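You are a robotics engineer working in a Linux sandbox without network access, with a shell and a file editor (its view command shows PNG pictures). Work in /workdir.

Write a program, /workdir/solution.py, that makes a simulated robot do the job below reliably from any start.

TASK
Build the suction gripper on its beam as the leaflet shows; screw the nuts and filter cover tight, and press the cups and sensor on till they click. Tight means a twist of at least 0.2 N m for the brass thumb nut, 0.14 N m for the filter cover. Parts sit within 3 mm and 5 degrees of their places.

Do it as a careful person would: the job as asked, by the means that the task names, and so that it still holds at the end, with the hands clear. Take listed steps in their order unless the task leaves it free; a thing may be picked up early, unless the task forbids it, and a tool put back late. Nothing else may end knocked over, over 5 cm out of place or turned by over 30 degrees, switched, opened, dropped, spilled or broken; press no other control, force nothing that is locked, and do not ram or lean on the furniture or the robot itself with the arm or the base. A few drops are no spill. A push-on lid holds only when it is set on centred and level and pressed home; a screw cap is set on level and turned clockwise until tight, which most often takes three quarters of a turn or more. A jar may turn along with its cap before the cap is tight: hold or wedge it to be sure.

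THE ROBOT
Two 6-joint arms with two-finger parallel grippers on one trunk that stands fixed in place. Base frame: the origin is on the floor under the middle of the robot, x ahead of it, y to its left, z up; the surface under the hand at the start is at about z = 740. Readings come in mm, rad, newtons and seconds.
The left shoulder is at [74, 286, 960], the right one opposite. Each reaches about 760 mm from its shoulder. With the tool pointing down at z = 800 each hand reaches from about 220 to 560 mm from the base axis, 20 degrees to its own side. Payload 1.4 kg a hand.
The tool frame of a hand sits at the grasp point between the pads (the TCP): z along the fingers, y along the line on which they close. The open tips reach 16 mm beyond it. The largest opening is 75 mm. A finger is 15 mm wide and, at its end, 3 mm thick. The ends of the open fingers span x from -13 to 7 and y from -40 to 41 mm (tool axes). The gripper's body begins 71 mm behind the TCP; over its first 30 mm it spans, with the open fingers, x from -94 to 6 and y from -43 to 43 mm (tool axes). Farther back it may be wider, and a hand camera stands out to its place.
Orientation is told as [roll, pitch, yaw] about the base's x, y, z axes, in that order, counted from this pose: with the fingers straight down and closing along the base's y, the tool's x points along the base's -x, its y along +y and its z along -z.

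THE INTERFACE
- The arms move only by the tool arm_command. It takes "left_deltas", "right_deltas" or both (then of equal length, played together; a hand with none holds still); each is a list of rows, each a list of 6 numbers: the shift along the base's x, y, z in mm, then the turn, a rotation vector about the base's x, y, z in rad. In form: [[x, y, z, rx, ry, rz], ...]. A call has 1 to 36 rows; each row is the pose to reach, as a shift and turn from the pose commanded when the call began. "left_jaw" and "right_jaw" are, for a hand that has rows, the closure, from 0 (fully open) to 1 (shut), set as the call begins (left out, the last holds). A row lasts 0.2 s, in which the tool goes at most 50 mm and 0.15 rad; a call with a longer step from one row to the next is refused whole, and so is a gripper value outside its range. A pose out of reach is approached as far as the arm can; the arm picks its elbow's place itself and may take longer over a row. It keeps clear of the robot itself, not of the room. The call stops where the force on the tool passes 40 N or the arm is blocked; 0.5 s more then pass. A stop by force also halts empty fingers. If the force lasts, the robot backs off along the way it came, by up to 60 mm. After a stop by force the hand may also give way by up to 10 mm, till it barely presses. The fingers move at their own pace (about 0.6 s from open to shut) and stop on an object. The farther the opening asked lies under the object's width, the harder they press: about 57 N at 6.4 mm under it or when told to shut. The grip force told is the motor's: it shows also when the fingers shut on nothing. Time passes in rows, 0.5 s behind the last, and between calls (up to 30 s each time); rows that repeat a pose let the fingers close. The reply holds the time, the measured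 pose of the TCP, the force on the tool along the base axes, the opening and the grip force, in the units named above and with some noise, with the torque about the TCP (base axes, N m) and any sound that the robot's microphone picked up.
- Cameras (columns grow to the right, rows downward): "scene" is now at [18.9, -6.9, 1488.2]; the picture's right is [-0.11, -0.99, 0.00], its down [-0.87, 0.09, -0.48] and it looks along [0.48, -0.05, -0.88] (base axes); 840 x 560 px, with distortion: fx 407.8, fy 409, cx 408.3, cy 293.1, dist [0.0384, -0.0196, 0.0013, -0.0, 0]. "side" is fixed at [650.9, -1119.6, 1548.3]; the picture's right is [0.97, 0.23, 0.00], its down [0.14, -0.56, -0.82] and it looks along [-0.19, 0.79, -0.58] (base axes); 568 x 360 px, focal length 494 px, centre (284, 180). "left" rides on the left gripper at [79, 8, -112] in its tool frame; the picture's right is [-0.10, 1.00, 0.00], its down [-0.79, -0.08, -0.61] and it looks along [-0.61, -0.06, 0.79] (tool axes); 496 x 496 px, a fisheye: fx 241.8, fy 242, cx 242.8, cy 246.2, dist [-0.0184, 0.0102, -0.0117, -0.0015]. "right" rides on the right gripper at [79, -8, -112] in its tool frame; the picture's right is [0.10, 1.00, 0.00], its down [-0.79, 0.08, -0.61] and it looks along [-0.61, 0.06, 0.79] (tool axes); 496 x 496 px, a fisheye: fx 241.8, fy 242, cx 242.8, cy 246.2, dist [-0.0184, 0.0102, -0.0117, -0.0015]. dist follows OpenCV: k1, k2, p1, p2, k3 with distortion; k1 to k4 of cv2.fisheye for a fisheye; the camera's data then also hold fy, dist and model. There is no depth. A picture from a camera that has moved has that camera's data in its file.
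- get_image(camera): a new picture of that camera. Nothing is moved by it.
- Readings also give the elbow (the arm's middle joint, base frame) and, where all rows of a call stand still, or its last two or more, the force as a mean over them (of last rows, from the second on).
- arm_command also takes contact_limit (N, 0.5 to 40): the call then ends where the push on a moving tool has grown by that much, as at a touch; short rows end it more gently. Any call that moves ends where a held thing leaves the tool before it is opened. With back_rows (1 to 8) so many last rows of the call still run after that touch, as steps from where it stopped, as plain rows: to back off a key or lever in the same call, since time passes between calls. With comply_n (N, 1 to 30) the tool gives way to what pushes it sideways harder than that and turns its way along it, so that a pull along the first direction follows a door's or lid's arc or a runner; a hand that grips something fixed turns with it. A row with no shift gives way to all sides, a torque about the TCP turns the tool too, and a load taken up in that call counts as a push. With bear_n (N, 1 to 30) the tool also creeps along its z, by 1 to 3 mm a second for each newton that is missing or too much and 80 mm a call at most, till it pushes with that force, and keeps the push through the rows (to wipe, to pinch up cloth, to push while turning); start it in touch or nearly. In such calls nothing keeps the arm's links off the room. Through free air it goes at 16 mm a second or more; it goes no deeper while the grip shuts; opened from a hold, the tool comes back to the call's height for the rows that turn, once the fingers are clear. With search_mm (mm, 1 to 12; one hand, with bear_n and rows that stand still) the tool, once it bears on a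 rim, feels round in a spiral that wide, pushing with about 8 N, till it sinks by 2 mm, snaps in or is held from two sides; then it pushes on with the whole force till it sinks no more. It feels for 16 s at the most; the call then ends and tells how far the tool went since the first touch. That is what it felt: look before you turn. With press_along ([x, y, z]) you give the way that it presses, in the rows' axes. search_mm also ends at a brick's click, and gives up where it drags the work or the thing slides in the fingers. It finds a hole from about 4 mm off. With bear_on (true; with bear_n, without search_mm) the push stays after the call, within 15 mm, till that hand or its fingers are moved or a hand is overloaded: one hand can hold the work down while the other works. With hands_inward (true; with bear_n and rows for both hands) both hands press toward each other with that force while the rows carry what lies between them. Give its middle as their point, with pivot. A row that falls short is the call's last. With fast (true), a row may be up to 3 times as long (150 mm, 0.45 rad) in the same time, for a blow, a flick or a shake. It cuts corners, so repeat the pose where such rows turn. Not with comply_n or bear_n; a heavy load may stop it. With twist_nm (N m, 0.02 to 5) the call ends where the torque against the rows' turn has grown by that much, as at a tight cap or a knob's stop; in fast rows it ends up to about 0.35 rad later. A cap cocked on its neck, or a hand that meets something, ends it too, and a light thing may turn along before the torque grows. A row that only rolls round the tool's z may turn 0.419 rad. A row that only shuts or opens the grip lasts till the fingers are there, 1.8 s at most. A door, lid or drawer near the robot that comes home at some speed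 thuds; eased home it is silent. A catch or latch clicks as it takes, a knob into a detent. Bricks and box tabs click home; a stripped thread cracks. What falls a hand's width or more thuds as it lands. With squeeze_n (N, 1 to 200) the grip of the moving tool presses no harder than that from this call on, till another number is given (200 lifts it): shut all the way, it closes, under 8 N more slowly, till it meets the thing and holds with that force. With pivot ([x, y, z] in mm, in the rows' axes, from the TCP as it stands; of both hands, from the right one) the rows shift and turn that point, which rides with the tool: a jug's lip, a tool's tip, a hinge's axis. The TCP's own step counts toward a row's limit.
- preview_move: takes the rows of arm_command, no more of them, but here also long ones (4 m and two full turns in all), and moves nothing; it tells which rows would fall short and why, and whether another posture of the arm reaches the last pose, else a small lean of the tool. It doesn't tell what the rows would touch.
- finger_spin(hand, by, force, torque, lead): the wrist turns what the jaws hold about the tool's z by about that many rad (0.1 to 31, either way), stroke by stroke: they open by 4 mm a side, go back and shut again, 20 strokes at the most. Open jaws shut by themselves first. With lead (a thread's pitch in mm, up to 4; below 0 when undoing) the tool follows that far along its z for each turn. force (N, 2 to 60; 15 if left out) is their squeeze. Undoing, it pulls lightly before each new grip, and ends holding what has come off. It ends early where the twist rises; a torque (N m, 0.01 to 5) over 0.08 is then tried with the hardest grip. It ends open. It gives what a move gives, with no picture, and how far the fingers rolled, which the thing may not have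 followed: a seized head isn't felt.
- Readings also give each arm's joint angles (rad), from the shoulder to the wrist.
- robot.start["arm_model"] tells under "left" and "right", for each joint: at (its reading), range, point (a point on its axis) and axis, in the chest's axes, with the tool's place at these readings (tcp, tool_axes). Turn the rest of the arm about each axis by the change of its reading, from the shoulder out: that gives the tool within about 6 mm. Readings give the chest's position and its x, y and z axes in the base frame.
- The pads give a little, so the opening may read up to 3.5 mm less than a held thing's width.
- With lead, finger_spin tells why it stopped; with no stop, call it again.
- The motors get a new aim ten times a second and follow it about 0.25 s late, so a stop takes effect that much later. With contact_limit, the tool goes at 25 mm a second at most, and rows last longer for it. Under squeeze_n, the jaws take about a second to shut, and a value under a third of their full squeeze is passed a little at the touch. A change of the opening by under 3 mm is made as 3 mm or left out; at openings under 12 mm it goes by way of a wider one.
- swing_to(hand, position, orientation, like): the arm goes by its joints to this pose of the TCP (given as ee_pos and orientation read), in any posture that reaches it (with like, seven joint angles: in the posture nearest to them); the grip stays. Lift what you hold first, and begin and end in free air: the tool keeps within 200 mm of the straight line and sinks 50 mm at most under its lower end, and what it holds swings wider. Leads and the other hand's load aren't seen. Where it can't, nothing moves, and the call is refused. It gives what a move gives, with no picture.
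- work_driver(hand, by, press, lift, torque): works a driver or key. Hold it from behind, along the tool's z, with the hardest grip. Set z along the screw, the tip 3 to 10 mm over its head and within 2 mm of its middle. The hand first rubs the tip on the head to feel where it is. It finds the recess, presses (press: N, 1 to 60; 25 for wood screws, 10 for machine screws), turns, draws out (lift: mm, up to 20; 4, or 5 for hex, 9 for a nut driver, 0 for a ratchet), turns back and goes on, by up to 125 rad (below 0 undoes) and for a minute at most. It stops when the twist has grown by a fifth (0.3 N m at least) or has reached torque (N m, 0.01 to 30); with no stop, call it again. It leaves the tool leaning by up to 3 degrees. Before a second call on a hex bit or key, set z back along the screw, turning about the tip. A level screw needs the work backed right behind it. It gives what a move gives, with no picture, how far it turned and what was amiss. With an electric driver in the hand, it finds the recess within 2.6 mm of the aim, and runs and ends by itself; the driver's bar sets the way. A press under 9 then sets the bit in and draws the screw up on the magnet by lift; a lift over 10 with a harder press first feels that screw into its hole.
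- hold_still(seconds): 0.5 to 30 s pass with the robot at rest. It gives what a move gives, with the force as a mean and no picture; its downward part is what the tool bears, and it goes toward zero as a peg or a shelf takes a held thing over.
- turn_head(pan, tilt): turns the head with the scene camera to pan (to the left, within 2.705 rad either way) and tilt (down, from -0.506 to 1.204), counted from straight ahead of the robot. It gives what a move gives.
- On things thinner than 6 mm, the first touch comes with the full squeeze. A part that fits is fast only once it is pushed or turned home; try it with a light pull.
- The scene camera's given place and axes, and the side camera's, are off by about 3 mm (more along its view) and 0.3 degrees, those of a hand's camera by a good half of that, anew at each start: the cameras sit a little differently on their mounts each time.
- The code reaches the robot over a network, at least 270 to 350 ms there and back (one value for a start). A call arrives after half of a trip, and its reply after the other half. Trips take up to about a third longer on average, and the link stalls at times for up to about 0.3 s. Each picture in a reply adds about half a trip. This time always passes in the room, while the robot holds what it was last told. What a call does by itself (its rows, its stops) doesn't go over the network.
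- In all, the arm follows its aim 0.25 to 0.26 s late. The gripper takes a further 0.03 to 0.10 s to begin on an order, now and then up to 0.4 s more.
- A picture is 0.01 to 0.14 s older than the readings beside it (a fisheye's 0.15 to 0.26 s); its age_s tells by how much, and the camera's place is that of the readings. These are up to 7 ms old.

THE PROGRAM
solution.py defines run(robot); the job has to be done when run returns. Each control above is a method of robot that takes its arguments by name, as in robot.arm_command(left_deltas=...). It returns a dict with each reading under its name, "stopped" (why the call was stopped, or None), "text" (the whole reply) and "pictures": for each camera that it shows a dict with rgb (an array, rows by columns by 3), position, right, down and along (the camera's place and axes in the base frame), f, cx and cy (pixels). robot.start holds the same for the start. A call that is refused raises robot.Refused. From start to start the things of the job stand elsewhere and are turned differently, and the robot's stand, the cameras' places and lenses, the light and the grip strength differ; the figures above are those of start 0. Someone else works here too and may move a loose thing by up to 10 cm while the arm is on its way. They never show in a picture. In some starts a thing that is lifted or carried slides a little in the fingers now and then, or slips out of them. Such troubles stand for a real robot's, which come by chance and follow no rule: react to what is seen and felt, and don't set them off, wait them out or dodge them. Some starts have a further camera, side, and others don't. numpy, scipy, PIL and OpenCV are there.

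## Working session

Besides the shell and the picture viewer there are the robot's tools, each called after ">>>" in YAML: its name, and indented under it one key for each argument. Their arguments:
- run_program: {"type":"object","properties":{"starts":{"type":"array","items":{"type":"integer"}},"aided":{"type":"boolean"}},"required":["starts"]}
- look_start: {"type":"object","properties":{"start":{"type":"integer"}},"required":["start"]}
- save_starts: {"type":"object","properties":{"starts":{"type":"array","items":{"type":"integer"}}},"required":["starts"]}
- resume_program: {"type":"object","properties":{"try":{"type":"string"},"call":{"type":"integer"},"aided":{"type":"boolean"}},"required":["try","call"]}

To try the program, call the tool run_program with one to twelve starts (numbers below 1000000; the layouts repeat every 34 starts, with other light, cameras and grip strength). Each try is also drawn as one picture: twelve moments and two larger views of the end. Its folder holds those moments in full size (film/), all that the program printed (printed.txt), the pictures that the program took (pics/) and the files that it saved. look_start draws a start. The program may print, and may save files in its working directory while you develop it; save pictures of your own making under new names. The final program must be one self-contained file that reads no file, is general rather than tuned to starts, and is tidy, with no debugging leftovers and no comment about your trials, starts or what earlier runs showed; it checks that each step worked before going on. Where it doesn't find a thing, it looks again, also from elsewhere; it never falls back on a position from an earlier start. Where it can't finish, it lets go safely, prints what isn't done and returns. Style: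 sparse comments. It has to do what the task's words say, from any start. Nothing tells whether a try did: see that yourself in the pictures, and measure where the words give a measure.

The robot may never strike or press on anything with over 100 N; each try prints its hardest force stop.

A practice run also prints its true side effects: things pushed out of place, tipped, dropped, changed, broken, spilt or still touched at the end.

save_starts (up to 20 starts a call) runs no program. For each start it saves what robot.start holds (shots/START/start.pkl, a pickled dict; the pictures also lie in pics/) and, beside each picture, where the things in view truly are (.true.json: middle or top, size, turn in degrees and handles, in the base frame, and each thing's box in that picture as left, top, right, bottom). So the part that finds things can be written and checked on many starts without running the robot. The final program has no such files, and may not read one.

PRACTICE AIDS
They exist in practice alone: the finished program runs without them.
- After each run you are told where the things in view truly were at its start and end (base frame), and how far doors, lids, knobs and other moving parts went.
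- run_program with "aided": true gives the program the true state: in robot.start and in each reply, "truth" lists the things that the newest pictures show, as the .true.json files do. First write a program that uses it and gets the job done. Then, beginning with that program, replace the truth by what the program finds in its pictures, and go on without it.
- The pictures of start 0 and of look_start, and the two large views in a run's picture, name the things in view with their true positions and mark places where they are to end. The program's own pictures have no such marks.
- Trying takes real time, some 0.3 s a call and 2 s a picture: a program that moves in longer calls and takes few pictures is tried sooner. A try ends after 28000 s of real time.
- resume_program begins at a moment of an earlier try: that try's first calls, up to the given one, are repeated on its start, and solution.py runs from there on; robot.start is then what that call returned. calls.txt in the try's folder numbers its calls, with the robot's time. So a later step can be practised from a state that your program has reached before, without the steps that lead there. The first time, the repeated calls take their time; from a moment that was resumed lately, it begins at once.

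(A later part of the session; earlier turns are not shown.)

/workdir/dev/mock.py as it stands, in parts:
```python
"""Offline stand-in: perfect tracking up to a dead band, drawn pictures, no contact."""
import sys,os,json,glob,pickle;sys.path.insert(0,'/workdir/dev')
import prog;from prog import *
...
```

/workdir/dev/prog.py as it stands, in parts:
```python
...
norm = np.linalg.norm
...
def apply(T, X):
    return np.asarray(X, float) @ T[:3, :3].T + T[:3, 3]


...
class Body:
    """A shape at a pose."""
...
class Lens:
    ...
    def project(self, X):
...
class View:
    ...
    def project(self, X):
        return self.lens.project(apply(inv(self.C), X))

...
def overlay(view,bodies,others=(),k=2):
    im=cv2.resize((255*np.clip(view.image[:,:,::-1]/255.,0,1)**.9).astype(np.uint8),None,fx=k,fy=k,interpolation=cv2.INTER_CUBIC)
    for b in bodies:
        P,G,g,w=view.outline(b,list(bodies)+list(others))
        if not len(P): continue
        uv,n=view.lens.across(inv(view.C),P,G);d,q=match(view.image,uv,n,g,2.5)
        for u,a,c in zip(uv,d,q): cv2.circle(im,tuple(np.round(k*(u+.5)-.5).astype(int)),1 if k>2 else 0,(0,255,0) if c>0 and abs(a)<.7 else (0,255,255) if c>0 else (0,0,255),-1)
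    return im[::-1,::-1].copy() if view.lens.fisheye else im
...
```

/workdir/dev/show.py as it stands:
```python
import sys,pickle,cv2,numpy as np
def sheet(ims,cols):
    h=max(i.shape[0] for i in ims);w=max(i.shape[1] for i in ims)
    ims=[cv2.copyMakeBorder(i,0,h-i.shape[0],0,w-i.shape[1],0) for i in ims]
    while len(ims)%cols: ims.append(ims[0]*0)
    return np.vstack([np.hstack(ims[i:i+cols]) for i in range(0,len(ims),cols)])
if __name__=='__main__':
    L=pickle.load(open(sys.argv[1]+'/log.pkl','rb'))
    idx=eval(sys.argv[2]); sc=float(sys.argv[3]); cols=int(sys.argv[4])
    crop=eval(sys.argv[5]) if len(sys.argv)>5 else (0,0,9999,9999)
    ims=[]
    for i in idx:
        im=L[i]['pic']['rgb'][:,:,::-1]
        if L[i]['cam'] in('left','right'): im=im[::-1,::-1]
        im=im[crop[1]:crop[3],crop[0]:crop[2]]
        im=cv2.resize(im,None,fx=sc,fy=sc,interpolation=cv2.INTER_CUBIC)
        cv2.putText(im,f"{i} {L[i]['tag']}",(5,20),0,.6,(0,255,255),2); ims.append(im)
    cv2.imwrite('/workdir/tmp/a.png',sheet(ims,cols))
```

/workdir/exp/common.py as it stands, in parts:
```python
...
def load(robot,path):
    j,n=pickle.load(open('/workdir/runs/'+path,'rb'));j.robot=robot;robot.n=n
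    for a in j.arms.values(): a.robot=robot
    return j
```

```bash
cd /workdir; cut -c1-200 runs/012_start0/log.txt; cat > dev/sv.py <<'E'
"""sv.py RUN "glob,glob" [k] [cols] [crop around first body, px] : overlays of saved views -> tmp/a.png"""
import sys,glob;sys.path.insert(0,'/workdir/dev')
from prog import *
from show import sheet
k=float(sys.argv[3]) if len(sys.argv)>3 else 2;cols=int(sys.argv[4]) if len(sys.argv)>4 else 3;crop=int(sys.argv[5]) if len(sys.argv)>5 else 0
ims=[]
for f in sorted(sum((glob.glob(f'/workdir/runs/{sys.argv[1]}/v/{g}.pkl') for g in sys.argv[2].split(',')),[])):
    v,Ts,shapes,others=pickle.load(open(f,'rb'));v.image=v.image.astype(np.float32);B=[Body(s,T) for s,T in zip(shapes,Ts)]
    im=overlay(v,B if len(sys.argv)<7 else [],[o for o in others if all(norm(o.p-b.p)>1e-6 for b in B)],k)
    if crop:
        u=v.project(apply(B[0].T,B[0].shape.centre));u=(v.lens.size-1-u if v.lens.fisheye else u)
        im=cv2.getRectSubPix(im,(int(2*crop*k),int(2*crop*k)),tuple(float(x) for x in k*u))
    cv2.putText(im,f.split('/')[-1][:-4],(5,18),0,.6,(0,255,255),2);ims.append(im)
cv2.imwrite('/workdir/tmp/a.png',sheet(ims,cols))
E
python3 dev/sv.py 012_start0 "*near,*held,*placed" 2 4 100
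```

```text
   3    6.3 cal right 0.82 [-3.97  2.72  1.23  1.27  1.48 -5.61]
   5   11.2 cal right 0.77 [ 1.01 -1.89 -1.13  0.16 -0.07  0.38]
   7   16.8 cal right 0.8 [-0.11  1.63 -0.87  0.19  0.04  0.11]
   9   21.4 cal right 0.78 [-1.02 -0.09 -0.78 -0.14  0.08  0.38]
  12   28.8 cal left 0.83 [ 2.36  1.98  4.15  1.67 -1.69 -0.  ]
  14   33.1 cal left 0.73 [-3.49 -1.66 -0.39  0.12 -0.11 -0.24]
  16   38.7 cal left 0.77 [-2.25  0.99 -1.2   0.17  0.1   0.07]
  18   43.5 cal left 0.75 [ 0.5   1.26 -1.16  0.36 -0.09 -0.1 ]
  19   48.3 checkpoint
  21   54.2 over right 0.88 [ 0.71 -1.44  1.17 -0.33 -0.22  0.13]
  21   54.2    over cross arm 0.64 230 [-0.12  3.49 -0.54  0.02 -0.04 -0.02] sd [0.18 0.41 0.59 0.25 0.27 0.16] at [ 404.88 -111.51  739.46]
  23   57.0 near right 0.81 [-0.02 -0.17 -0.67  0.04 -0.09 -0.04]
  23   57.0    near cross arm 0.55 239 [ 0.02  0.5  -0.48 -0.01 -0.03  0.2 ] sd [0.18 0.37 0.55 0.23 0.26 0.14] at [ 404.91 -111.    738.97]
  25   61.1 at grasp [-0.89  0.37  0.25  0.47  0.13  0.13]
  26   63.2 closed 21.2 57.1 [-0.89  0.37  0.25  0.47  0.13  0.13]
  28   65.6 lifted right 0.83 [ 0.72  0.01  0.62  0.05 -0.2  -0.02]
  28   65.6    held cross arm 0.57 190 [ 0.01  0.53  0.23  0.2  -0.17 -0.21] sd [0.29 0.37 0.55 0.35 0.55 0.18] at [ 401.8  -112.    776.84]
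  28   65.6 opening 21.2
  30   72.4 aim right 0.78 [ 0.34 -0.65  0.34 -0.01 -0.04 -0.33]
  30   72.4    held cross arm 0.58 191 [-0.03  0.07 -0.06  0.07  0.06  0.06] sd [0.33 0.26 0.56 0.5  0.34 0.17] at [ 490.61 -158.9   802.99]
  30   72.4 off [-2.94 -1.38 28.49]
  38   83.7 aim right 0.79 [-0.06  0.59  0.15  0.02  0.    0.09]
  38   83.7    held cross arm 0.56 191 [-0.02  0.01 -0.01  0.06  0.04  0.05] sd [0.34 0.27 0.57 0.52 0.35 0.17] at [ 493.46 -156.69  803.34]
  38   83.7 off [-0.09  0.83 28.84]
  40   85.8 aim right 0.78 [ 0.15 -0.42  0.06 -0.13 -0.03 -0.01]
  40   85.8    held cross arm 0.56 191 [ 0.   -0.01 -0.02 -0.01  0.01  0.02] sd [0.35 0.27 0.57 0.52 0.35 0.17] at [ 493.88 -157.96  803.37]
  40   85.8 off [ 0.33 -0.44 28.87]
  41   87.8 hover [ 0.09 -0.37 27.99 -0.02  0.02] F [ 1.7  0.5 -0.6] [-0.01, 0.02, -0.04] open 21.2
  42   90.0 down 18 [-2.55 -1.26 23.25 -0.52 -0.15] F [-1.2 -1.   4.6] [-0.02, -0.01, 0.01] open 21.2
  43   92.5 down 9 [-1.84 -1.02 22.46 -0.36 -0.09] F [-1.9 -0.9  6.9] [-0.02, -0.09, 0.0] open 21.2
  44   95.3 down 0 [-1.6  -0.94 21.79 -0.19 -0.04] F [-1.1 -1.  11.1] [0.03, 0.06, -0.01] open 21.2
  45   98.2 pushed [-1.56 -1.18 20.87  0.05  0.1 ] F [-1.6 -1.6 17.7] [0.03, 0.09, 0.06] open 21.2
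  46   99.4    ! stopped=stopped in row 2 (right hand): the force on the tool passed its limit at 40 N (the readings are from after the stop); the commanded pose is now the measured one stops so far=1
  47  102.0    ! stops so far=1, the hardest at 40 N
  48  102.0 after right 0.8 [ 0.17 -0.01  0.53  0.06 -0.04 -0.14]
  48  102.0    placed cross arm 0.69 228 [ 0.7  -0.19 -1.24 -0.05 -0.21  1.41] sd [0.56 0.31 0.79 0.69 0.48 0.16] at [ 494.25 -157.71  773.26]
  48  102.0 seat err [ 0.7  -0.19 -1.24 -0.05 -0.21  1.41]
  49  106.5    ! stops so far=1, the hardest at 40 N
  49  106.5 checkpoint
  50  112.1    ! stops so far=1, the hardest at 40 N
  51  112.1 over left 0.0 [ 0.  0.  0. -0. -0. -0.]
  51  112.1    over cross arm 0.65 229 [-1.08  5.27  0.26  0.09  0.04 -0.51] sd [0.17 0.46 0.63 0.25 0.27 0.16] at [338.92 312.27 740.26]
  52  114.9    ! stops so far=1, the hardest at 40 N
  53  114.9 near left 0.0 [ 0.  0.  0. -0. -0. -0.]
  53  114.9    near cross arm 0.55 243 [ 0.3  -0.12 -0.78  0.09  0.05 -0.  ] sd [0.16 0.39 0.58 0.24 0.27 0.14] at [339.22 312.15 739.48]
  54  117.5    ! stops so far=1, the hardest at 40 N
  54  117.5 at grasp [-0.2  -0.65 -0.29  0.17  0.06 -0.43]
  55  119.6    ! stops so far=1, the hardest at 40 N
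  55  119.6 closed 21.2 57.1 [-0.2  -0.65 -0.29  0.17  0.06 -0.43]
  56  122.0    ! stops so far=1, the hardest at 40 N
  57  122.0 lifted left 0.0 [ 0.  0.  0. -0. -0. -0.]
  57  122.0    held cross arm 0.61 184 [-0.26  0.41  0.9   1.38  0.82  0.14] sd [0.3  0.37 0.47 0.29 0.54 0.2 ] at [336.82 312.5  776.79]
  57  122.0 opening 21.2
  58  128.6    ! stops so far=1, the hardest at 40 N
  59  128.6 aim left 0.79 [-1.43 -0.41 -0.66  0.07  0.06 -0.21]
  59  128.6    held cross arm 0.64 219 [-0.01 -0.18 -0.12 -0.09  0.09 -0.12] sd [0.32 0.2  0.46 0.39 0.28 0.18] at [490.2  118.01 805.17]
  59  128.6 off [-2.82 -0.47 30.67]
  60  131.0    ! stops so far=1, the hardest at 40 N
  61  132.5    ! stops so far=1, the hardest at 40 N
  62  132.5 aim left 0.6 [ 1.54 -0.09  0.91 -0.22 -0.22  0.28]
  62  132.5    held cross arm 0.59 186 [-0.01  0.13  0.06  0.13 -0.02  0.07] sd [0.33 0.28 0.5  0.47 0.3  0.2 ] at [494.43 118.66 801.85]
  62  132.5 off [ 1.41  0.18 27.35]
  63  134.5    ! stops so far=1, the hardest at 40 N
  64  136.0    ! stops so far=1, the hardest at 40 N
  65  136.0 aim left 0.68 [-0.52  0.26 -0.29  0.01  0.07  0.1 ]
  65  136.0    held cross arm 0.63 219 [-0.01 -0.13  0.01 -0.1   0.01 -0.08] sd [0.32 0.2  0.49 0.38 0.3  0.19] at [492.62 118.85 801.5 ]
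  65  136.0 off [-0.4   0.37 27.  ]
  66  138.0    ! stops so far=1, the hardest at 40 N
  66  138.0 hover [-0.27  0.12 26.44 -0.04  0.4 ] F [-2.9  2.3 -0.5] [0.02, -0.01, 0.0] open 21.2
  67  140.2    ! stops so far=1, the hardest at 40 N
  67  140.2 down 18 [ 0.47 -0.26 24.76 -0.27 -0.24] F [-2.1  0.7  4. ] [-0.01, -0.09, 0.01] open 21.2
  68  142.9    ! stops so far=1, the hardest at 40 N
  68  142.9 down 9 [ 0.53 -0.28 24.05 -0.35 -0.2 ] F [-0.8  0.5  7.7] [0.04, 0.03, -0.02] open 21.2
  69  145.9    ! stops so far=1, the hardest at 40 N
  69  145.9 down 0 [ 0.68 -1.8  12.82 -0.36  0.46] F [-1.4 -0.3  0.8] [0.0, 0.05, 0.02] open 21.2
  70  148.4    ! stops so far=1, the hardest at 40 N
  70  148.4 pushed [ 0.51  0.14  0.51 -0.24 -0.31] F [1.2 0.4 9.9] [0.06, -0.06, -0.04] open 21.2
  71  149.8    ! stops so far=1, the hardest at 40 N
  72  152.5    ! stops so far=1, the hardest at 40 N
  73  152.5 after left 0.79 [-0.33 -1.17  0.58 -0.14 -0.07 -0.17]
  73  152.5    placed cross arm 0.68 220 [ 0.62  1.24 -1.34 -0.19  0.6   0.1 ] sd [0.55 0.37 0.79 0.89 0.56 0.17] at [493.64 119.72 773.16]
  73  152.5 seat err [ 0.62  1.24 -1.34 -0.19  0.6   0.1 ]
  74  157.3    ! stops so far=1, the hardest at 40 N
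  74  157.3 checkpoint
```

View /workdir/tmp/a.png

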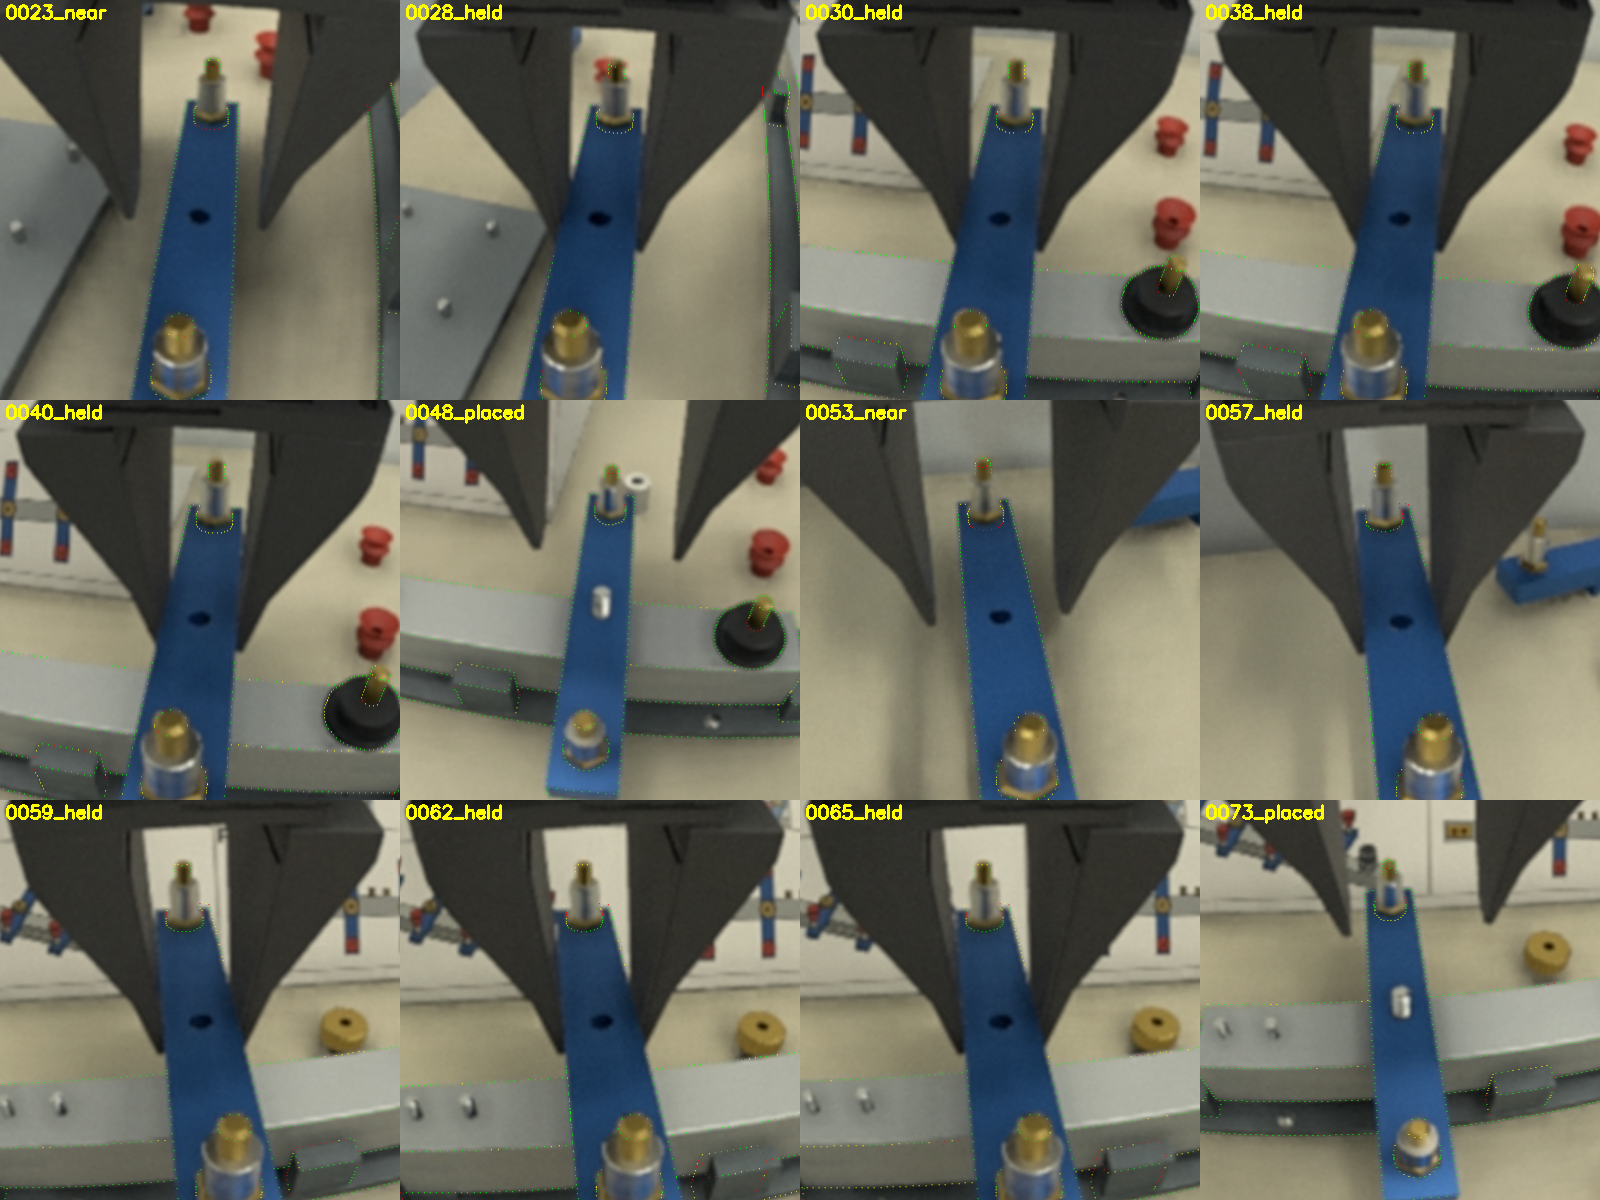

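```bash
cd /workdir && ls && cat src/00_geom.py && cat src/20_models.py
```

```text
build.py
dev
exp
pics
runs
shots
solution.py
src
start0
tmp
"""Assembles the suction gripper: cross arms, thumb nuts, cups, filter, cover and sensor.

Lengths are in mm, angles in rad, poses are 4x4 matrices in the base frame.
"""
import os

os.environ.setdefault("OMP_NUM_THREADS", "1")
os.environ.setdefault("OPENBLAS_NUM_THREADS", "1")

import itertools

import cv2
import numpy as np
from scipy.spatial.transform import Rotation

TABLE = 740.0
UP = np.array([0.0, 0.0, 1.0])
norm = np.linalg.norm
rad = np.radians


class Trouble(Exception):
    """A step did not work and may be tried again."""


# ---------------------------------------------------------------- geometry

def unit(v):
    v = np.asarray(v, float)
    return v / (norm(v, axis=-1, keepdims=True) + 1e-12)


def wrap(angle, period=2 * np.pi):
    return (angle + period / 2) % period - period / 2


def rx(a):
    c, s = np.cos(a), np.sin(a)
    return np.array([[1, 0, 0], [0, c, -s], [0, s, c]])


def ry(a):
    c, s = np.cos(a), np.sin(a)
    return np.array([[c, 0, s], [0, 1, 0], [-s, 0, c]])


def rz(a):
    c, s = np.cos(a), np.sin(a)
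    return np.array([[c, -s, 0], [s, c, 0], [0, 0, 1]])


def expm(w):
    return cv2.Rodrigues(np.asarray(w, float))[0]


def logm(R):
    return Rotation.from_matrix(R).as_rotvec()


def pose(R=None, p=(0, 0, 0)):
    T = np.eye(4)
    T[:3, 3] = p
    if R is not None:
        T[:3, :3] = R
    return T


def inv(T):
    return pose(T[:3, :3].T, -T[:3, :3].T @ T[:3, 3])


def apply(T, X):
    return np.asarray(X, float) @ T[:3, :3].T + T[:3, 3]


def shifted(T, d):
    return pose(T[:3, :3], T[:3, 3] + d)


def raised(T, dz):
    return shifted(T, UP * dz)


def twist(x, centre):
    """Shift by x[:3] and turn by x[3:] about the centre."""
    R = expm(x[3:6])
    return pose(R, centre + x[:3] - R @ centre)


def turned(T, angle, centre):
    return twist(np.r_[0, 0, 0, 0, 0, angle], centre) @ T


def gap(A, B):
    """The shift and turn that take pose A to pose B."""
    return np.r_[B[:3, 3] - A[:3, 3], logm(B[:3, :3] @ A[:3, :3].T)]


def yaw_of(T):
    return np.arctan2(-T[0, 1], T[1, 1])


def tilt_of(T):
    return np.arccos(np.clip(T[2, 2], -1, 1))


# ---------------------------------------------------------------- kinematics

SIDE = {"left": -1.0, "right": 1.0}
DOWN = np.diag([-1.0, 1.0, -1.0])
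UPPER, FORE, BEND = 264.0, np.hypot(245, 60), np.arctan2(60, 245)
Q_MIN = np.array([-2.583, -1.536, BEND + 0.06, -1.536, 0.035, -2.059])
Q_MAX = np.array([3.019, 2.059, 3.054, 1.536, 3.107, 2.059])


def shoulder(hand):
    return np.array([60, -300 * SIDE[hand], 960.0])


def tool_pose(p, heading, lean):
    """Fingers closing level, leaning forward from straight down toward the heading."""
    return pose(rz(heading) @ ry(-lean) @ DOWN, p)


def chain(hand, q):
    """Joint axes, a point on each, and the tool's pose."""
    s = SIDE[hand]
    R1 = rz(s * q[0])
    R2 = R1 @ ry(q[1])
    R3 = R2 @ ry(q[2] - np.pi / 2)
    R4 = R3 @ ry(q[3] - np.pi / 2)
    R5 = R4 @ rx(-s * (q[4] - np.pi / 2))
    R6 = R5 @ rz(-s * q[5])
    points = np.cumsum([shoulder(hand), 20 * R1[:, 0], UPPER * R2[:, 2], R3 @ [245, 0, 60], -74 * R4[:, 2], 0 * UP], 0)
    axes = np.array([s * UP, R1[:, 1], R1[:, 1], R1[:, 1], -s * R4[:, 0], -s * R5[:, 2]])
    return axes, points, pose(R6 @ DOWN, points[5] + R6 @ [-44, 0, -166.3])


def forward(hand, q):
    return chain(hand, q)[2]


def inverse(hand, T):
    """Joint angles for a tool pose; the elbow is straight where the pose is too far."""
    s = SIDE[hand]
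    wrist = apply(T, [-44, 0, -166.3]) - shoulder(hand)
    swing = np.arctan2(wrist[1], wrist[0])
    M = rz(-swing) @ T[:3, :3] @ DOWN
    pitch = np.arctan2(M[0, 2], M[2, 2])
    u, v = np.hypot(wrist[0], wrist[1]) - 20 + 74 * np.sin(pitch), wrist[2] + 74 * np.cos(pitch)
    d = np.hypot(u, v)
    q2 = np.arctan2(u, v) - np.arccos(np.clip((UPPER**2 + d * d - FORE**2) / (2 * UPPER * d), -1, 1))
    q3 = np.pi + BEND - np.arccos(np.clip((UPPER**2 + FORE**2 - d * d) / (2 * UPPER * FORE), -1, 1))
    q5 = np.pi / 2 + s * np.arcsin(np.clip(M[1, 2], -1, 1))
    return np.array([s * swing, q2, q3, pitch - q2 - q3 + np.pi, q5, -s * np.arctan2(M[1, 0], M[1, 1])])


def jacobian(hand, q, point=None):
    axes, points, T = chain(hand, q)
    return np.vstack([np.cross(axes, (T[:3, 3] if point is None else point) - points).T, axes.T])


def gravity(hand, q):
    """Rough torque of the arm's weight on each joint, N m."""
    axes, p, T = chain(hand, q)
    links = [(1, 1.4, (p[1] + p[2]) / 2), (2, 1.0, (p[2] + p[3]) / 2), (3, 0.45, (p[3] + p[4]) / 2),
             (5, 0.9, apply(T, [-35, 0, -100]))]
    torque = np.zeros(6)
    for last, mass, centre in links:
        lever = centre - p[:last + 1]
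        torque[:last + 1] += 9.81e-3 * mass * (axes[:last + 1, 1] * lever[:, 0] - axes[:last + 1, 0] * lever[:, 1])
    return torque


# ---------------------------------------------------------------- the things

BEAM_TOP = 42.5
STUDS = (-138.0, -46.0, 46.0, 138.0)
STUD_TOP = 67.0
FILTER_Y, SENSOR_Y = -198.0, 198.0
NIPPLE_Y, NIPPLE_TOP = 56.0, 46.8


def lathe(paint, profile, xy=(0, 0)):
    return [Cone(paint, xy, z0, z1, r0, r1) for (z0, r0), (z1, r1) in zip(profile, profile[1:]) if z1 > z0]


def beam_shape():
    solids = [Box("alu", (-15, 15), (-220, 220), (12.5, BEAM_TOP)), Box("jig", (-26, 26), (-236, 236), (0, 4.5))]
    for s in (-1, 1):
        solids.append(Box("jig", (-20, 20), (s * 221, s * 232), (4.5, 22.5)))
        solids += [Box("jig", (u * 15.3, u * 25.3), (s * 80.4, s * 104.4), (4.5, 27)) for u in (-1, 1)]
        solids.append(Cone("steel", (0, SENSOR_Y + 10 * s), BEAM_TOP, 52, 2.5))
    solids += [Cone("steel", (0, y), BEAM_TOP, STUD_TOP, 3) for y in STUDS]
    solids += lathe("black", [(BEAM_TOP, 14.3), (46.5, 14.3), (46.5, 11), (53, 11)], (0, FILTER_Y))
    return Shape(solids + lathe("brass", [(53, 3.3), (66.5, 3.3), (68, 2)], (0, FILTER_Y)))


def cross_arm_shape():
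    solids = [Box("blue", (-11, 11), (-70, 70), (8, 20))]
    for s in (-1, 1):
        xy = (0, s * NIPPLE_Y)
        solids += [Box("blue", (-11, 11), (s * 16, s * 21), (0, 8)), Cone("brass", xy, 20, 24, 7),
                   Cone("steel", xy, 24, 37.5, 5.5)]
        solids += lathe("brass", [(37.5, 2.9), (NIPPLE_TOP - 1.5, 2.9), (NIPPLE_TOP, 1.6)], xy)
    return Shape(solids)


BEAM = beam_shape()
SHAPES = {
    "cross arm": cross_arm_shape(),
    "nut": Shape(lathe("brass", [(0, 7), (4, 7), (4, 12.5), (13.5, 12.5)])),
    "cup": Shape(lathe("red", [(0, 7), (8, 7), (11.5, 10.3), (15.5, 7.5), (22.5, 11)])),
    "filter": Shape(lathe("white", [(0, 7.9), (22, 7.9)])),
    "cover": Shape(lathe("cover", [(0, 15), (12, 15), (12, 14), (36, 14)])),
    "sensor": Shape([Box("yellow", (-10, 10), (-17, 17), (0, 36))]),
}
```

```bash
cd /workdir && cat src/10_vision.py
```

```text
# ---------------------------------------------------------------- solids

COLOUR = dict(table=(180, 172, 140), alu=(160, 165, 170), jig=(75, 85, 92), steel=(150, 152, 152),
              black=(35, 35, 37), brass=(150, 120, 50), blue=(45, 90, 155), red=(160, 50, 42),
              yellow=(190, 155, 45), cover=(72, 76, 82), white=(205, 205, 200), plate=(135, 143, 148))


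class Box:
    def __init__(self, paint, x, y, z):
        self.paint = paint
        self.lo, self.hi = np.sort(np.array([x, y, z], float), 1).T
        self.centre = (self.lo + self.hi) / 2
        self.radius = norm(self.hi - self.centre)
        points, tangents = [], []
        for a in range(3):
            b, c = (a + 1) % 3, (a + 2) % 3
            n = max(round((self.hi[a] - self.lo[a]) / 2.5), 1)
            for u, v in itertools.product((self.lo[b], self.hi[b]), (self.lo[c], self.hi[c])):
                X = np.zeros((n, 3))
                X[:, a], X[:, b], X[:, c] = self.lo[a] + (np.arange(n) + 0.5) / n * (self.hi[a] - self.lo[a]), u, v
                points.append(X)
                tangents.append(np.tile(np.eye(3)[a], (n, 1)))
        self.outline = np.vstack(points), np.vstack(tangents)

    def edges(self, eye):
        return self.outline

    def hit(self, eye, D):
        D = np.where(abs(D) < 1e-9, 1e-9, D)
        a, b = (self.lo - eye) / D, (self.hi - eye) / D
        near = np.minimum(a, b)
        t, face = near.max(1), near.argmax(1)
        ok = (t < np.maximum(a, b).min(1)) & (t > 0)
        return np.where(ok, t, np.inf), -np.sign(D) * (face[:, None] == np.arange(3))

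    def distance(self, X):
        d = np.maximum(self.lo - X, X - self.hi)
        return norm(np.maximum(d, 0), axis=1) + np.minimum(d.max(1), 0)


class Cone:
    """A truncated cone or cylinder along z."""

    def __init__(self, paint, xy, z0, z1, r0, r1=None):
        self.paint = paint
        self.base, self.h = np.array([*xy, z0], float), z1 - z0
        self.r0, self.r1 = r0, r0 if r1 is None else r1
        self.slope = (self.r1 - r0) / self.h
        self.centre = self.base + UP * self.h / 2
        self.radius = np.hypot(self.h / 2, max(r0, self.r1))

    def edges(self, eye):
        points, tangents = [], []
        for z, r in ((0, self.r0), (self.h, self.r1)):
            a = np.linspace(0, 2 * np.pi, int(max(4 * r, 8)), endpoint=False)
            points.append(np.c_[r * np.cos(a), r * np.sin(a), 0 * a + z])
            tangents.append(np.c_[-np.sin(a), np.cos(a), 0 * a])
        o = eye - self.base
        spread = np.arccos(np.clip((self.r0 + self.slope * o[2]) / (np.hypot(o[0], o[1]) + 1e-9), -1, 1))
        n = int(max(self.h / 1.3, 1))
        z = (np.arange(n) + 0.5) * self.h / n
        r = self.r0 + self.slope * z
        for a in np.arctan2(o[1], o[0]) + np.array([-spread, spread]):
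            points.append(np.c_[r * np.cos(a), r * np.sin(a), z])
            tangents.append(np.tile(unit([self.slope * np.cos(a), self.slope * np.sin(a), 1]), (n, 1)))
        return np.vstack(points) + self.base, np.vstack(tangents)

    def hit(self, eye, D):
        o = eye - self.base
        r = self.r0 + self.slope * o[2]
        a = D[:, 0]**2 + D[:, 1]**2 - (self.slope * D[:, 2])**2
        a = np.where(abs(a) < 1e-9, 1e-9, a)
        b = D[:, 0] * o[0] + D[:, 1] * o[1] - r * self.slope * D[:, 2]
        disc = b * b - a * (o[0]**2 + o[1]**2 - r * r)
        t = (-b - np.sqrt(np.maximum(disc, 0))) / a
        P = o + t[:, None] * D
        t = np.where((disc > 0) & (t > 0) & (P[:, 2] >= 0) & (P[:, 2] <= self.h), t, np.inf)
        N = unit(np.c_[P[:, :2], -self.slope * np.hypot(P[:, 0], P[:, 1])])
        if not 0 <= o[2] <= self.h:
            z, r, sign = (self.h, self.r1, 1) if o[2] > self.h else (0, self.r0, -1)
            s = (z - o[2]) / np.where(abs(D[:, 2]) < 1e-9, 1e-9, D[:, 2])
            cap = (s > 0) & (np.hypot(o[0] + s * D[:, 0], o[1] + s * D[:, 1]) < r)
            t = np.where(cap, s, t)
            N[cap] = sign * UP
        return t, N

    def distance(self, X):
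        X = X - self.base
        side = np.hypot(X[:, 0], X[:, 1]) - self.r0 - self.slope * np.clip(X[:, 2], 0, self.h)
        end = np.maximum(-X[:, 2], X[:, 2] - self.h)
        return np.hypot(np.maximum(side, 0), np.maximum(end, 0)) + np.minimum(np.maximum(side, end), 0)


class Shape:
    def __init__(self, solids):
        self.solids = solids
        self.centre = np.mean([s.centre for s in solids], 0)
        self.radius = max(norm(s.centre - self.centre) + s.radius for s in solids)

    def edges(self, eye):
        points, tangents = zip(*(s.edges(eye) for s in self.solids))
        return np.vstack(points), np.vstack(tangents)

    def distance(self, X):
        return np.min([s.distance(X) for s in self.solids], 0)


class Body:
    """A shape at a pose."""

    def __init__(self, shape, T):
        self.shape, self.T = shape, T

    @property
    def p(self):
        return self.T[:3, 3]

    def moved(self, D):
        return Body(self.shape, D @ self.T)


def rays_near(solid, eye, D):
    v = solid.centre - eye
    spare = v @ v - solid.radius**2
    return np.flatnonzero(D @ v > np.sqrt(spare) - 1e-6) if spare > 0 else np.arange(len(D))


def cast(bodies, eye, D):
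    """Depth and expected colour along rays, and the index of the body met (-1: table, -2: bare steel)."""
    depth = np.where(D[:, 2] < -1e-3, (TABLE - eye[2]) / np.minimum(D[:, 2], -1e-3), 1e5)
    colour = np.tile(np.array(COLOUR["table"], float), (len(D), 1))
    who = np.full(len(D), -1)
    for i, body in enumerate(bodies):
        R = body.T[:3, :3]
        o, local = (eye - body.p) @ R, D @ R
        near = rays_near(body.shape, o, local)
        local = local[near]
        for solid in body.shape.solids if len(near) else ():
            k = rays_near(solid, o, local)
            if len(k):
                t, N = solid.hit(o, local[k])
                front = t < depth[near[k]]
                k = near[k[front]]
                depth[k], who[k] = t[front], -2 if solid.paint == "steel" else i
                colour[k] = np.outer(0.68 + 0.32 * (N[front] @ R[2]), COLOUR[solid.paint])
    return depth, colour, who


# ---------------------------------------------------------------- pictures

class Lens:
    def __init__(self, picture):
        self.f = np.array([picture["f"], picture.get("fy", picture["f"])])
        self.c = np.array([picture["cx"], picture["cy"]])
        self.dist = np.r_[picture.get("dist", []), np.zeros(5)][:5]
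        self.fisheye = picture.get("model") == "fisheye"
        self.size = np.array(picture["rgb"].shape[1::-1])

    def project(self, X):
        x, y, z, d = X[..., 0], X[..., 1], X[..., 2], self.dist
        if self.fisheye:
            r = np.hypot(x, y) + 1e-9
            t = np.minimum(np.arctan2(r, z), 1.3)
            t2 = t * t
            k = t * (1 + t2 * (d[0] + t2 * (d[1] + t2 * (d[2] + t2 * d[3])))) / r
            u, v = x * k, y * k
        else:
            u, v = x / np.maximum(z, 1e-3), y / np.maximum(z, 1e-3)
            r2 = np.minimum(u * u + v * v, 2.0)
            k = 1 + r2 * (d[0] + r2 * (d[1] + r2 * d[4]))
            u, v = (u * k + 2 * d[2] * u * v + d[3] * (r2 + 2 * u * u),
                    v * k + d[2] * (r2 + 2 * v * v) + 2 * d[3] * u * v)
        return np.stack([u, v], -1) * self.f + self.c

    def rays(self, uv):
        uv = np.asarray(uv, float)
        a = (uv - self.c) / self.f
        for _ in range(5):
            t = norm(a, axis=-1, keepdims=True) + 1e-9
            D = np.concatenate([a * np.sin(t) / t, np.cos(t)] if self.fisheye else [a, 0 * t + 1], -1)
            a = a + (uv - self.project(D)) / self.f
        return unit(D)

    def across(self, M, points, tangents):
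        """Image points of edge samples under the pose M, and their image normals."""
        uv = self.project(apply(M, points))
        return uv, unit(self.project(apply(M, points + 0.1 * tangents)) - uv) @ [[0, 1], [-1, 0]]


def balanced(rgb):
    """The picture scaled so that the table top has its usual colour."""
    image = rgb.astype(np.float32)
    r, g, b = cv2.split(cv2.blur(image, (5, 5)))
    top = (r > 1.08 * b) & (r < 1.9 * b) & (g > 0.8 * r) & (g < 1.08 * r) & (g > 45)
    if top.sum() > 500:
        top &= g >= np.percentile(g[top], 40)
        image *= (np.array(COLOUR["table"]) / np.median(image[top], 0)).astype(np.float32)
    return image


def sample(image, uv):
    uv = uv.astype(np.float32)
    return cv2.remap(image, uv[..., 0], uv[..., 1], cv2.INTER_LINEAR, borderMode=cv2.BORDER_REPLICATE)


def subdued(c):
    return c - 0.55 * c.mean(-1, keepdims=True)


def gauge(a, b):
    """Colour weights under which the step from a to b reads 1; blind to shade beside a strong colour."""
    sat_a, sat_b = (np.ptp(c, axis=1) / c.max(1) for c in (a, b))
    pale, step = unit(np.where((sat_a > sat_b)[:, None], b, a)), b - a
    hue = step - pale * (step * pale).sum(1, keepdims=True)
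    strong = (np.maximum(sat_a, sat_b) > 0.5) & (norm(hue, axis=1) > 8)
    d = unit(np.where(strong[:, None], hue + 0.08 * step, subdued(subdued(step))))
    return d / np.maximum((d * step).sum(1, keepdims=True), 1)


def match(image, uv, normals, gauges, reach):
    """Offset of the likeliest edge along each normal, and its quality."""
    s = np.arange(-reach - 1, reach + 1.05, 0.5)
    line = uv[:, None] + s[None, :, None] * normals[:, None]
    along = (normals @ [[0, -1], [1, 0]])[:, None]
    v = np.einsum("nsc,nc->ns", sum(sample(image, line + k * along) for k in (-1, 0, 1)) / 3, gauges)
    s, slope = s[2:-2], 0.8 * (v[:, 4:] - v[:, :-4] + 2 * (v[:, 3:-1] - v[:, 1:-3]))
    quality = np.minimum(slope, 1.0) - 0.25 * np.clip(slope - 2, 0, 2)
    peak = np.zeros(slope.shape, bool)
    peak[:, 1:-1] = (slope[:, 1:-1] >= slope[:, :-2]) & (slope[:, 1:-1] > slope[:, 2:]) & (quality[:, 1:-1] > 0.15)
    merit = peak * np.sqrt(np.maximum(quality, 0)) * np.exp(-0.5 * (s / (0.7 * reach))**2)
    i, j = np.arange(len(uv)), np.clip(merit.argmax(1), 1, len(s) - 2)
    left, mid, right = slope[i, j - 1], slope[i, j], slope[i, j + 1]
    offset = s[j] + 0.5 * np.clip(0.5 * (left - right) / np.minimum(left - 2 * mid + right, -1e-6), -0.5, 0.5)
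    return offset, np.where(merit[i, j] > 0, np.clip(quality[i, j] * 1.5, 0, 1), 0)


class Fit:
    """Result of an edge fit: the twist x about a centre, as a pose D, and the picture's information on it."""

    def __init__(self, x, centre, info=None, score=0.0, count=0.0):
        self.x, self.D, self.score, self.count = x, twist(x, centre), score, count
        self.info = np.zeros((6, 6)) if info is None else info


class View:
    def __init__(self, picture, camera=None):
        self.lens, self.image = Lens(picture), balanced(picture["rgb"])
        U, _, V = np.linalg.svd(np.c_[picture["right"], picture["down"], picture["along"]])
        self.told = pose(U @ V, picture["position"])
        self.C = self.told if camera is None else camera
        free = np.zeros(self.image.shape[:2], np.uint8)
        free[4:-4, 4:-4] = 1
        if self.lens.fisheye:
            free &= cv2.circle(0 * free, tuple(int(n) for n in self.lens.size // 2), int(self.lens.size[0] / 2), 1, -1)
        self.free = free

    @property
    def eye(self):
        return self.C[:3, 3]

    def project(self, X):
        return self.lens.project(apply(inv(self.C), X))

    def rays(self, uv):
        return self.lens.rays(uv) @ self.C[:3, :3].T

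    def on_level(self, uv, z):
        D = self.rays(uv)
        return self.eye + D * (z - self.eye[2]) / np.minimum(D[..., 2:], -1e-3)

    def shows(self, X):
        ij = np.clip(np.round(self.project(X)).astype(int), 0, self.lens.size - 1)
        return (self.free[ij[..., 1], ij[..., 0]] > 0) & ((X - self.eye) @ self.C[:3, 2] > 0)

    def hide(self, corners, margin=2):
        """Leaves out what lies behind the convex hull of these points."""
        t = np.linspace(0, 1, 5)[:, None, None, None]
        uv = self.project((corners[:, None] * t + corners[None] * (1 - t)).reshape(-1, 3))
        hull = cv2.convexHull(np.round(np.clip(uv, -5000, 5000)).astype(np.int32))
        cv2.fillConvexPoly(self.free, hull, 0)
        cv2.polylines(self.free, [hull], True, 0, 2 * margin)

    def outline(self, body, scene):
        """Visible edge samples of a body: points, tangents, colour gauges and weights."""
        P, G = body.shape.edges(apply(inv(body.T), self.eye))
        P, G = apply(body.T, P), G @ body.T[:3, :3].T
        seen = self.shows(P)
        P, G = P[seen], G[seen]
        uv, far = self.project(P), norm(P - self.eye, axis=1)
        along = (self.project(P + 0.1 * G) - uv) * 10
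        n, span = unit(along) @ [[0, 1], [-1, 0]], norm(along, axis=1)
        D = np.vstack([unit(P - self.eye)] + [self.rays(uv + k * n) for k in (-0.3, 0.3, -2.2, 2.2)])
        depth, colour, who = cast(scene, self.eye, D)
        depth, colour, shiny = depth.reshape(5, -1), colour.reshape(5, -1, 3), who.reshape(5, -1) == -2
        g = gauge(colour[1], colour[2])
        clutter = np.maximum(abs(((colour[3] - colour[1]) * g).sum(1)), abs(((colour[4] - colour[2]) * g).sum(1)))
        ok = ((depth[0] > far - 0.3) & (norm(subdued(colour[2] - colour[1]), axis=1) > 14) & (clutter < 0.7)
              & ~shiny[1] & ~shiny[2] & (span * far / self.lens.f[0] > 0.25))
        return P[ok], G[ok], g[ok], np.minimum(span[ok] * 1.2, 1.0)

    def fit(self, bodies, others, spread, reaches=(4, 3, 2, 2), centre=None, start=None):
        """Moves the bodies as one till their edges lie on the picture's; spread is the prior on that twist."""
        centre = bodies[0].p if centre is None else centre
        spread = np.asarray(spread, float)
        prior = np.diag(spread**-2.0) if spread.ndim == 1 else np.linalg.inv(spread)
        x = np.zeros(6) if start is None else np.array(start, float)
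        W, drawn = inv(self.C), None
        for reach in reaches:
            D = twist(x, centre)
            if drawn is None or abs(self.lens.project(apply(W @ D, P)) - drawn).max() > 2.5:
                now = [b.moved(D) for b in bodies]
                P, G, gauges, weight = map(np.concatenate, zip(*(self.outline(b, now + others) for b in now)))
                if len(P) < 8:
                    return Fit(x, centre)
                drawn = self.project(P)
                P, G = apply(inv(D), P), G @ D[:3, :3]
            uv, n = self.lens.across(W @ D, P, G)
            offset, quality = match(self.image, uv, n, gauges, reach)
            steps = np.diag([1e-2] * 3 + [1e-4] * 3)
            J = np.stack([((self.lens.project(apply(W @ twist(x + e, centre), P)) - uv) * n).sum(1) / e.sum()
                          for e in steps], 1)
            scale, dx = max(0.3 * reach, 0.5), np.zeros(6)
            for _ in range(4):
                w = quality * weight / (1 + ((offset - J @ dx) / scale)**2)**2 / (1.6 * max(1, scale))**2
                info = (J.T * w) @ J
                dx = np.linalg.solve(info + prior, (J.T * w) @ offset - prior @ x)
            x = x + dx
        agree = quality * np.exp(-0.5 * ((offset - J @ dx) / 0.7)**2)
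        return Fit(x, centre, info, float(weight @ agree / weight.sum()), float(weight.sum()))
```

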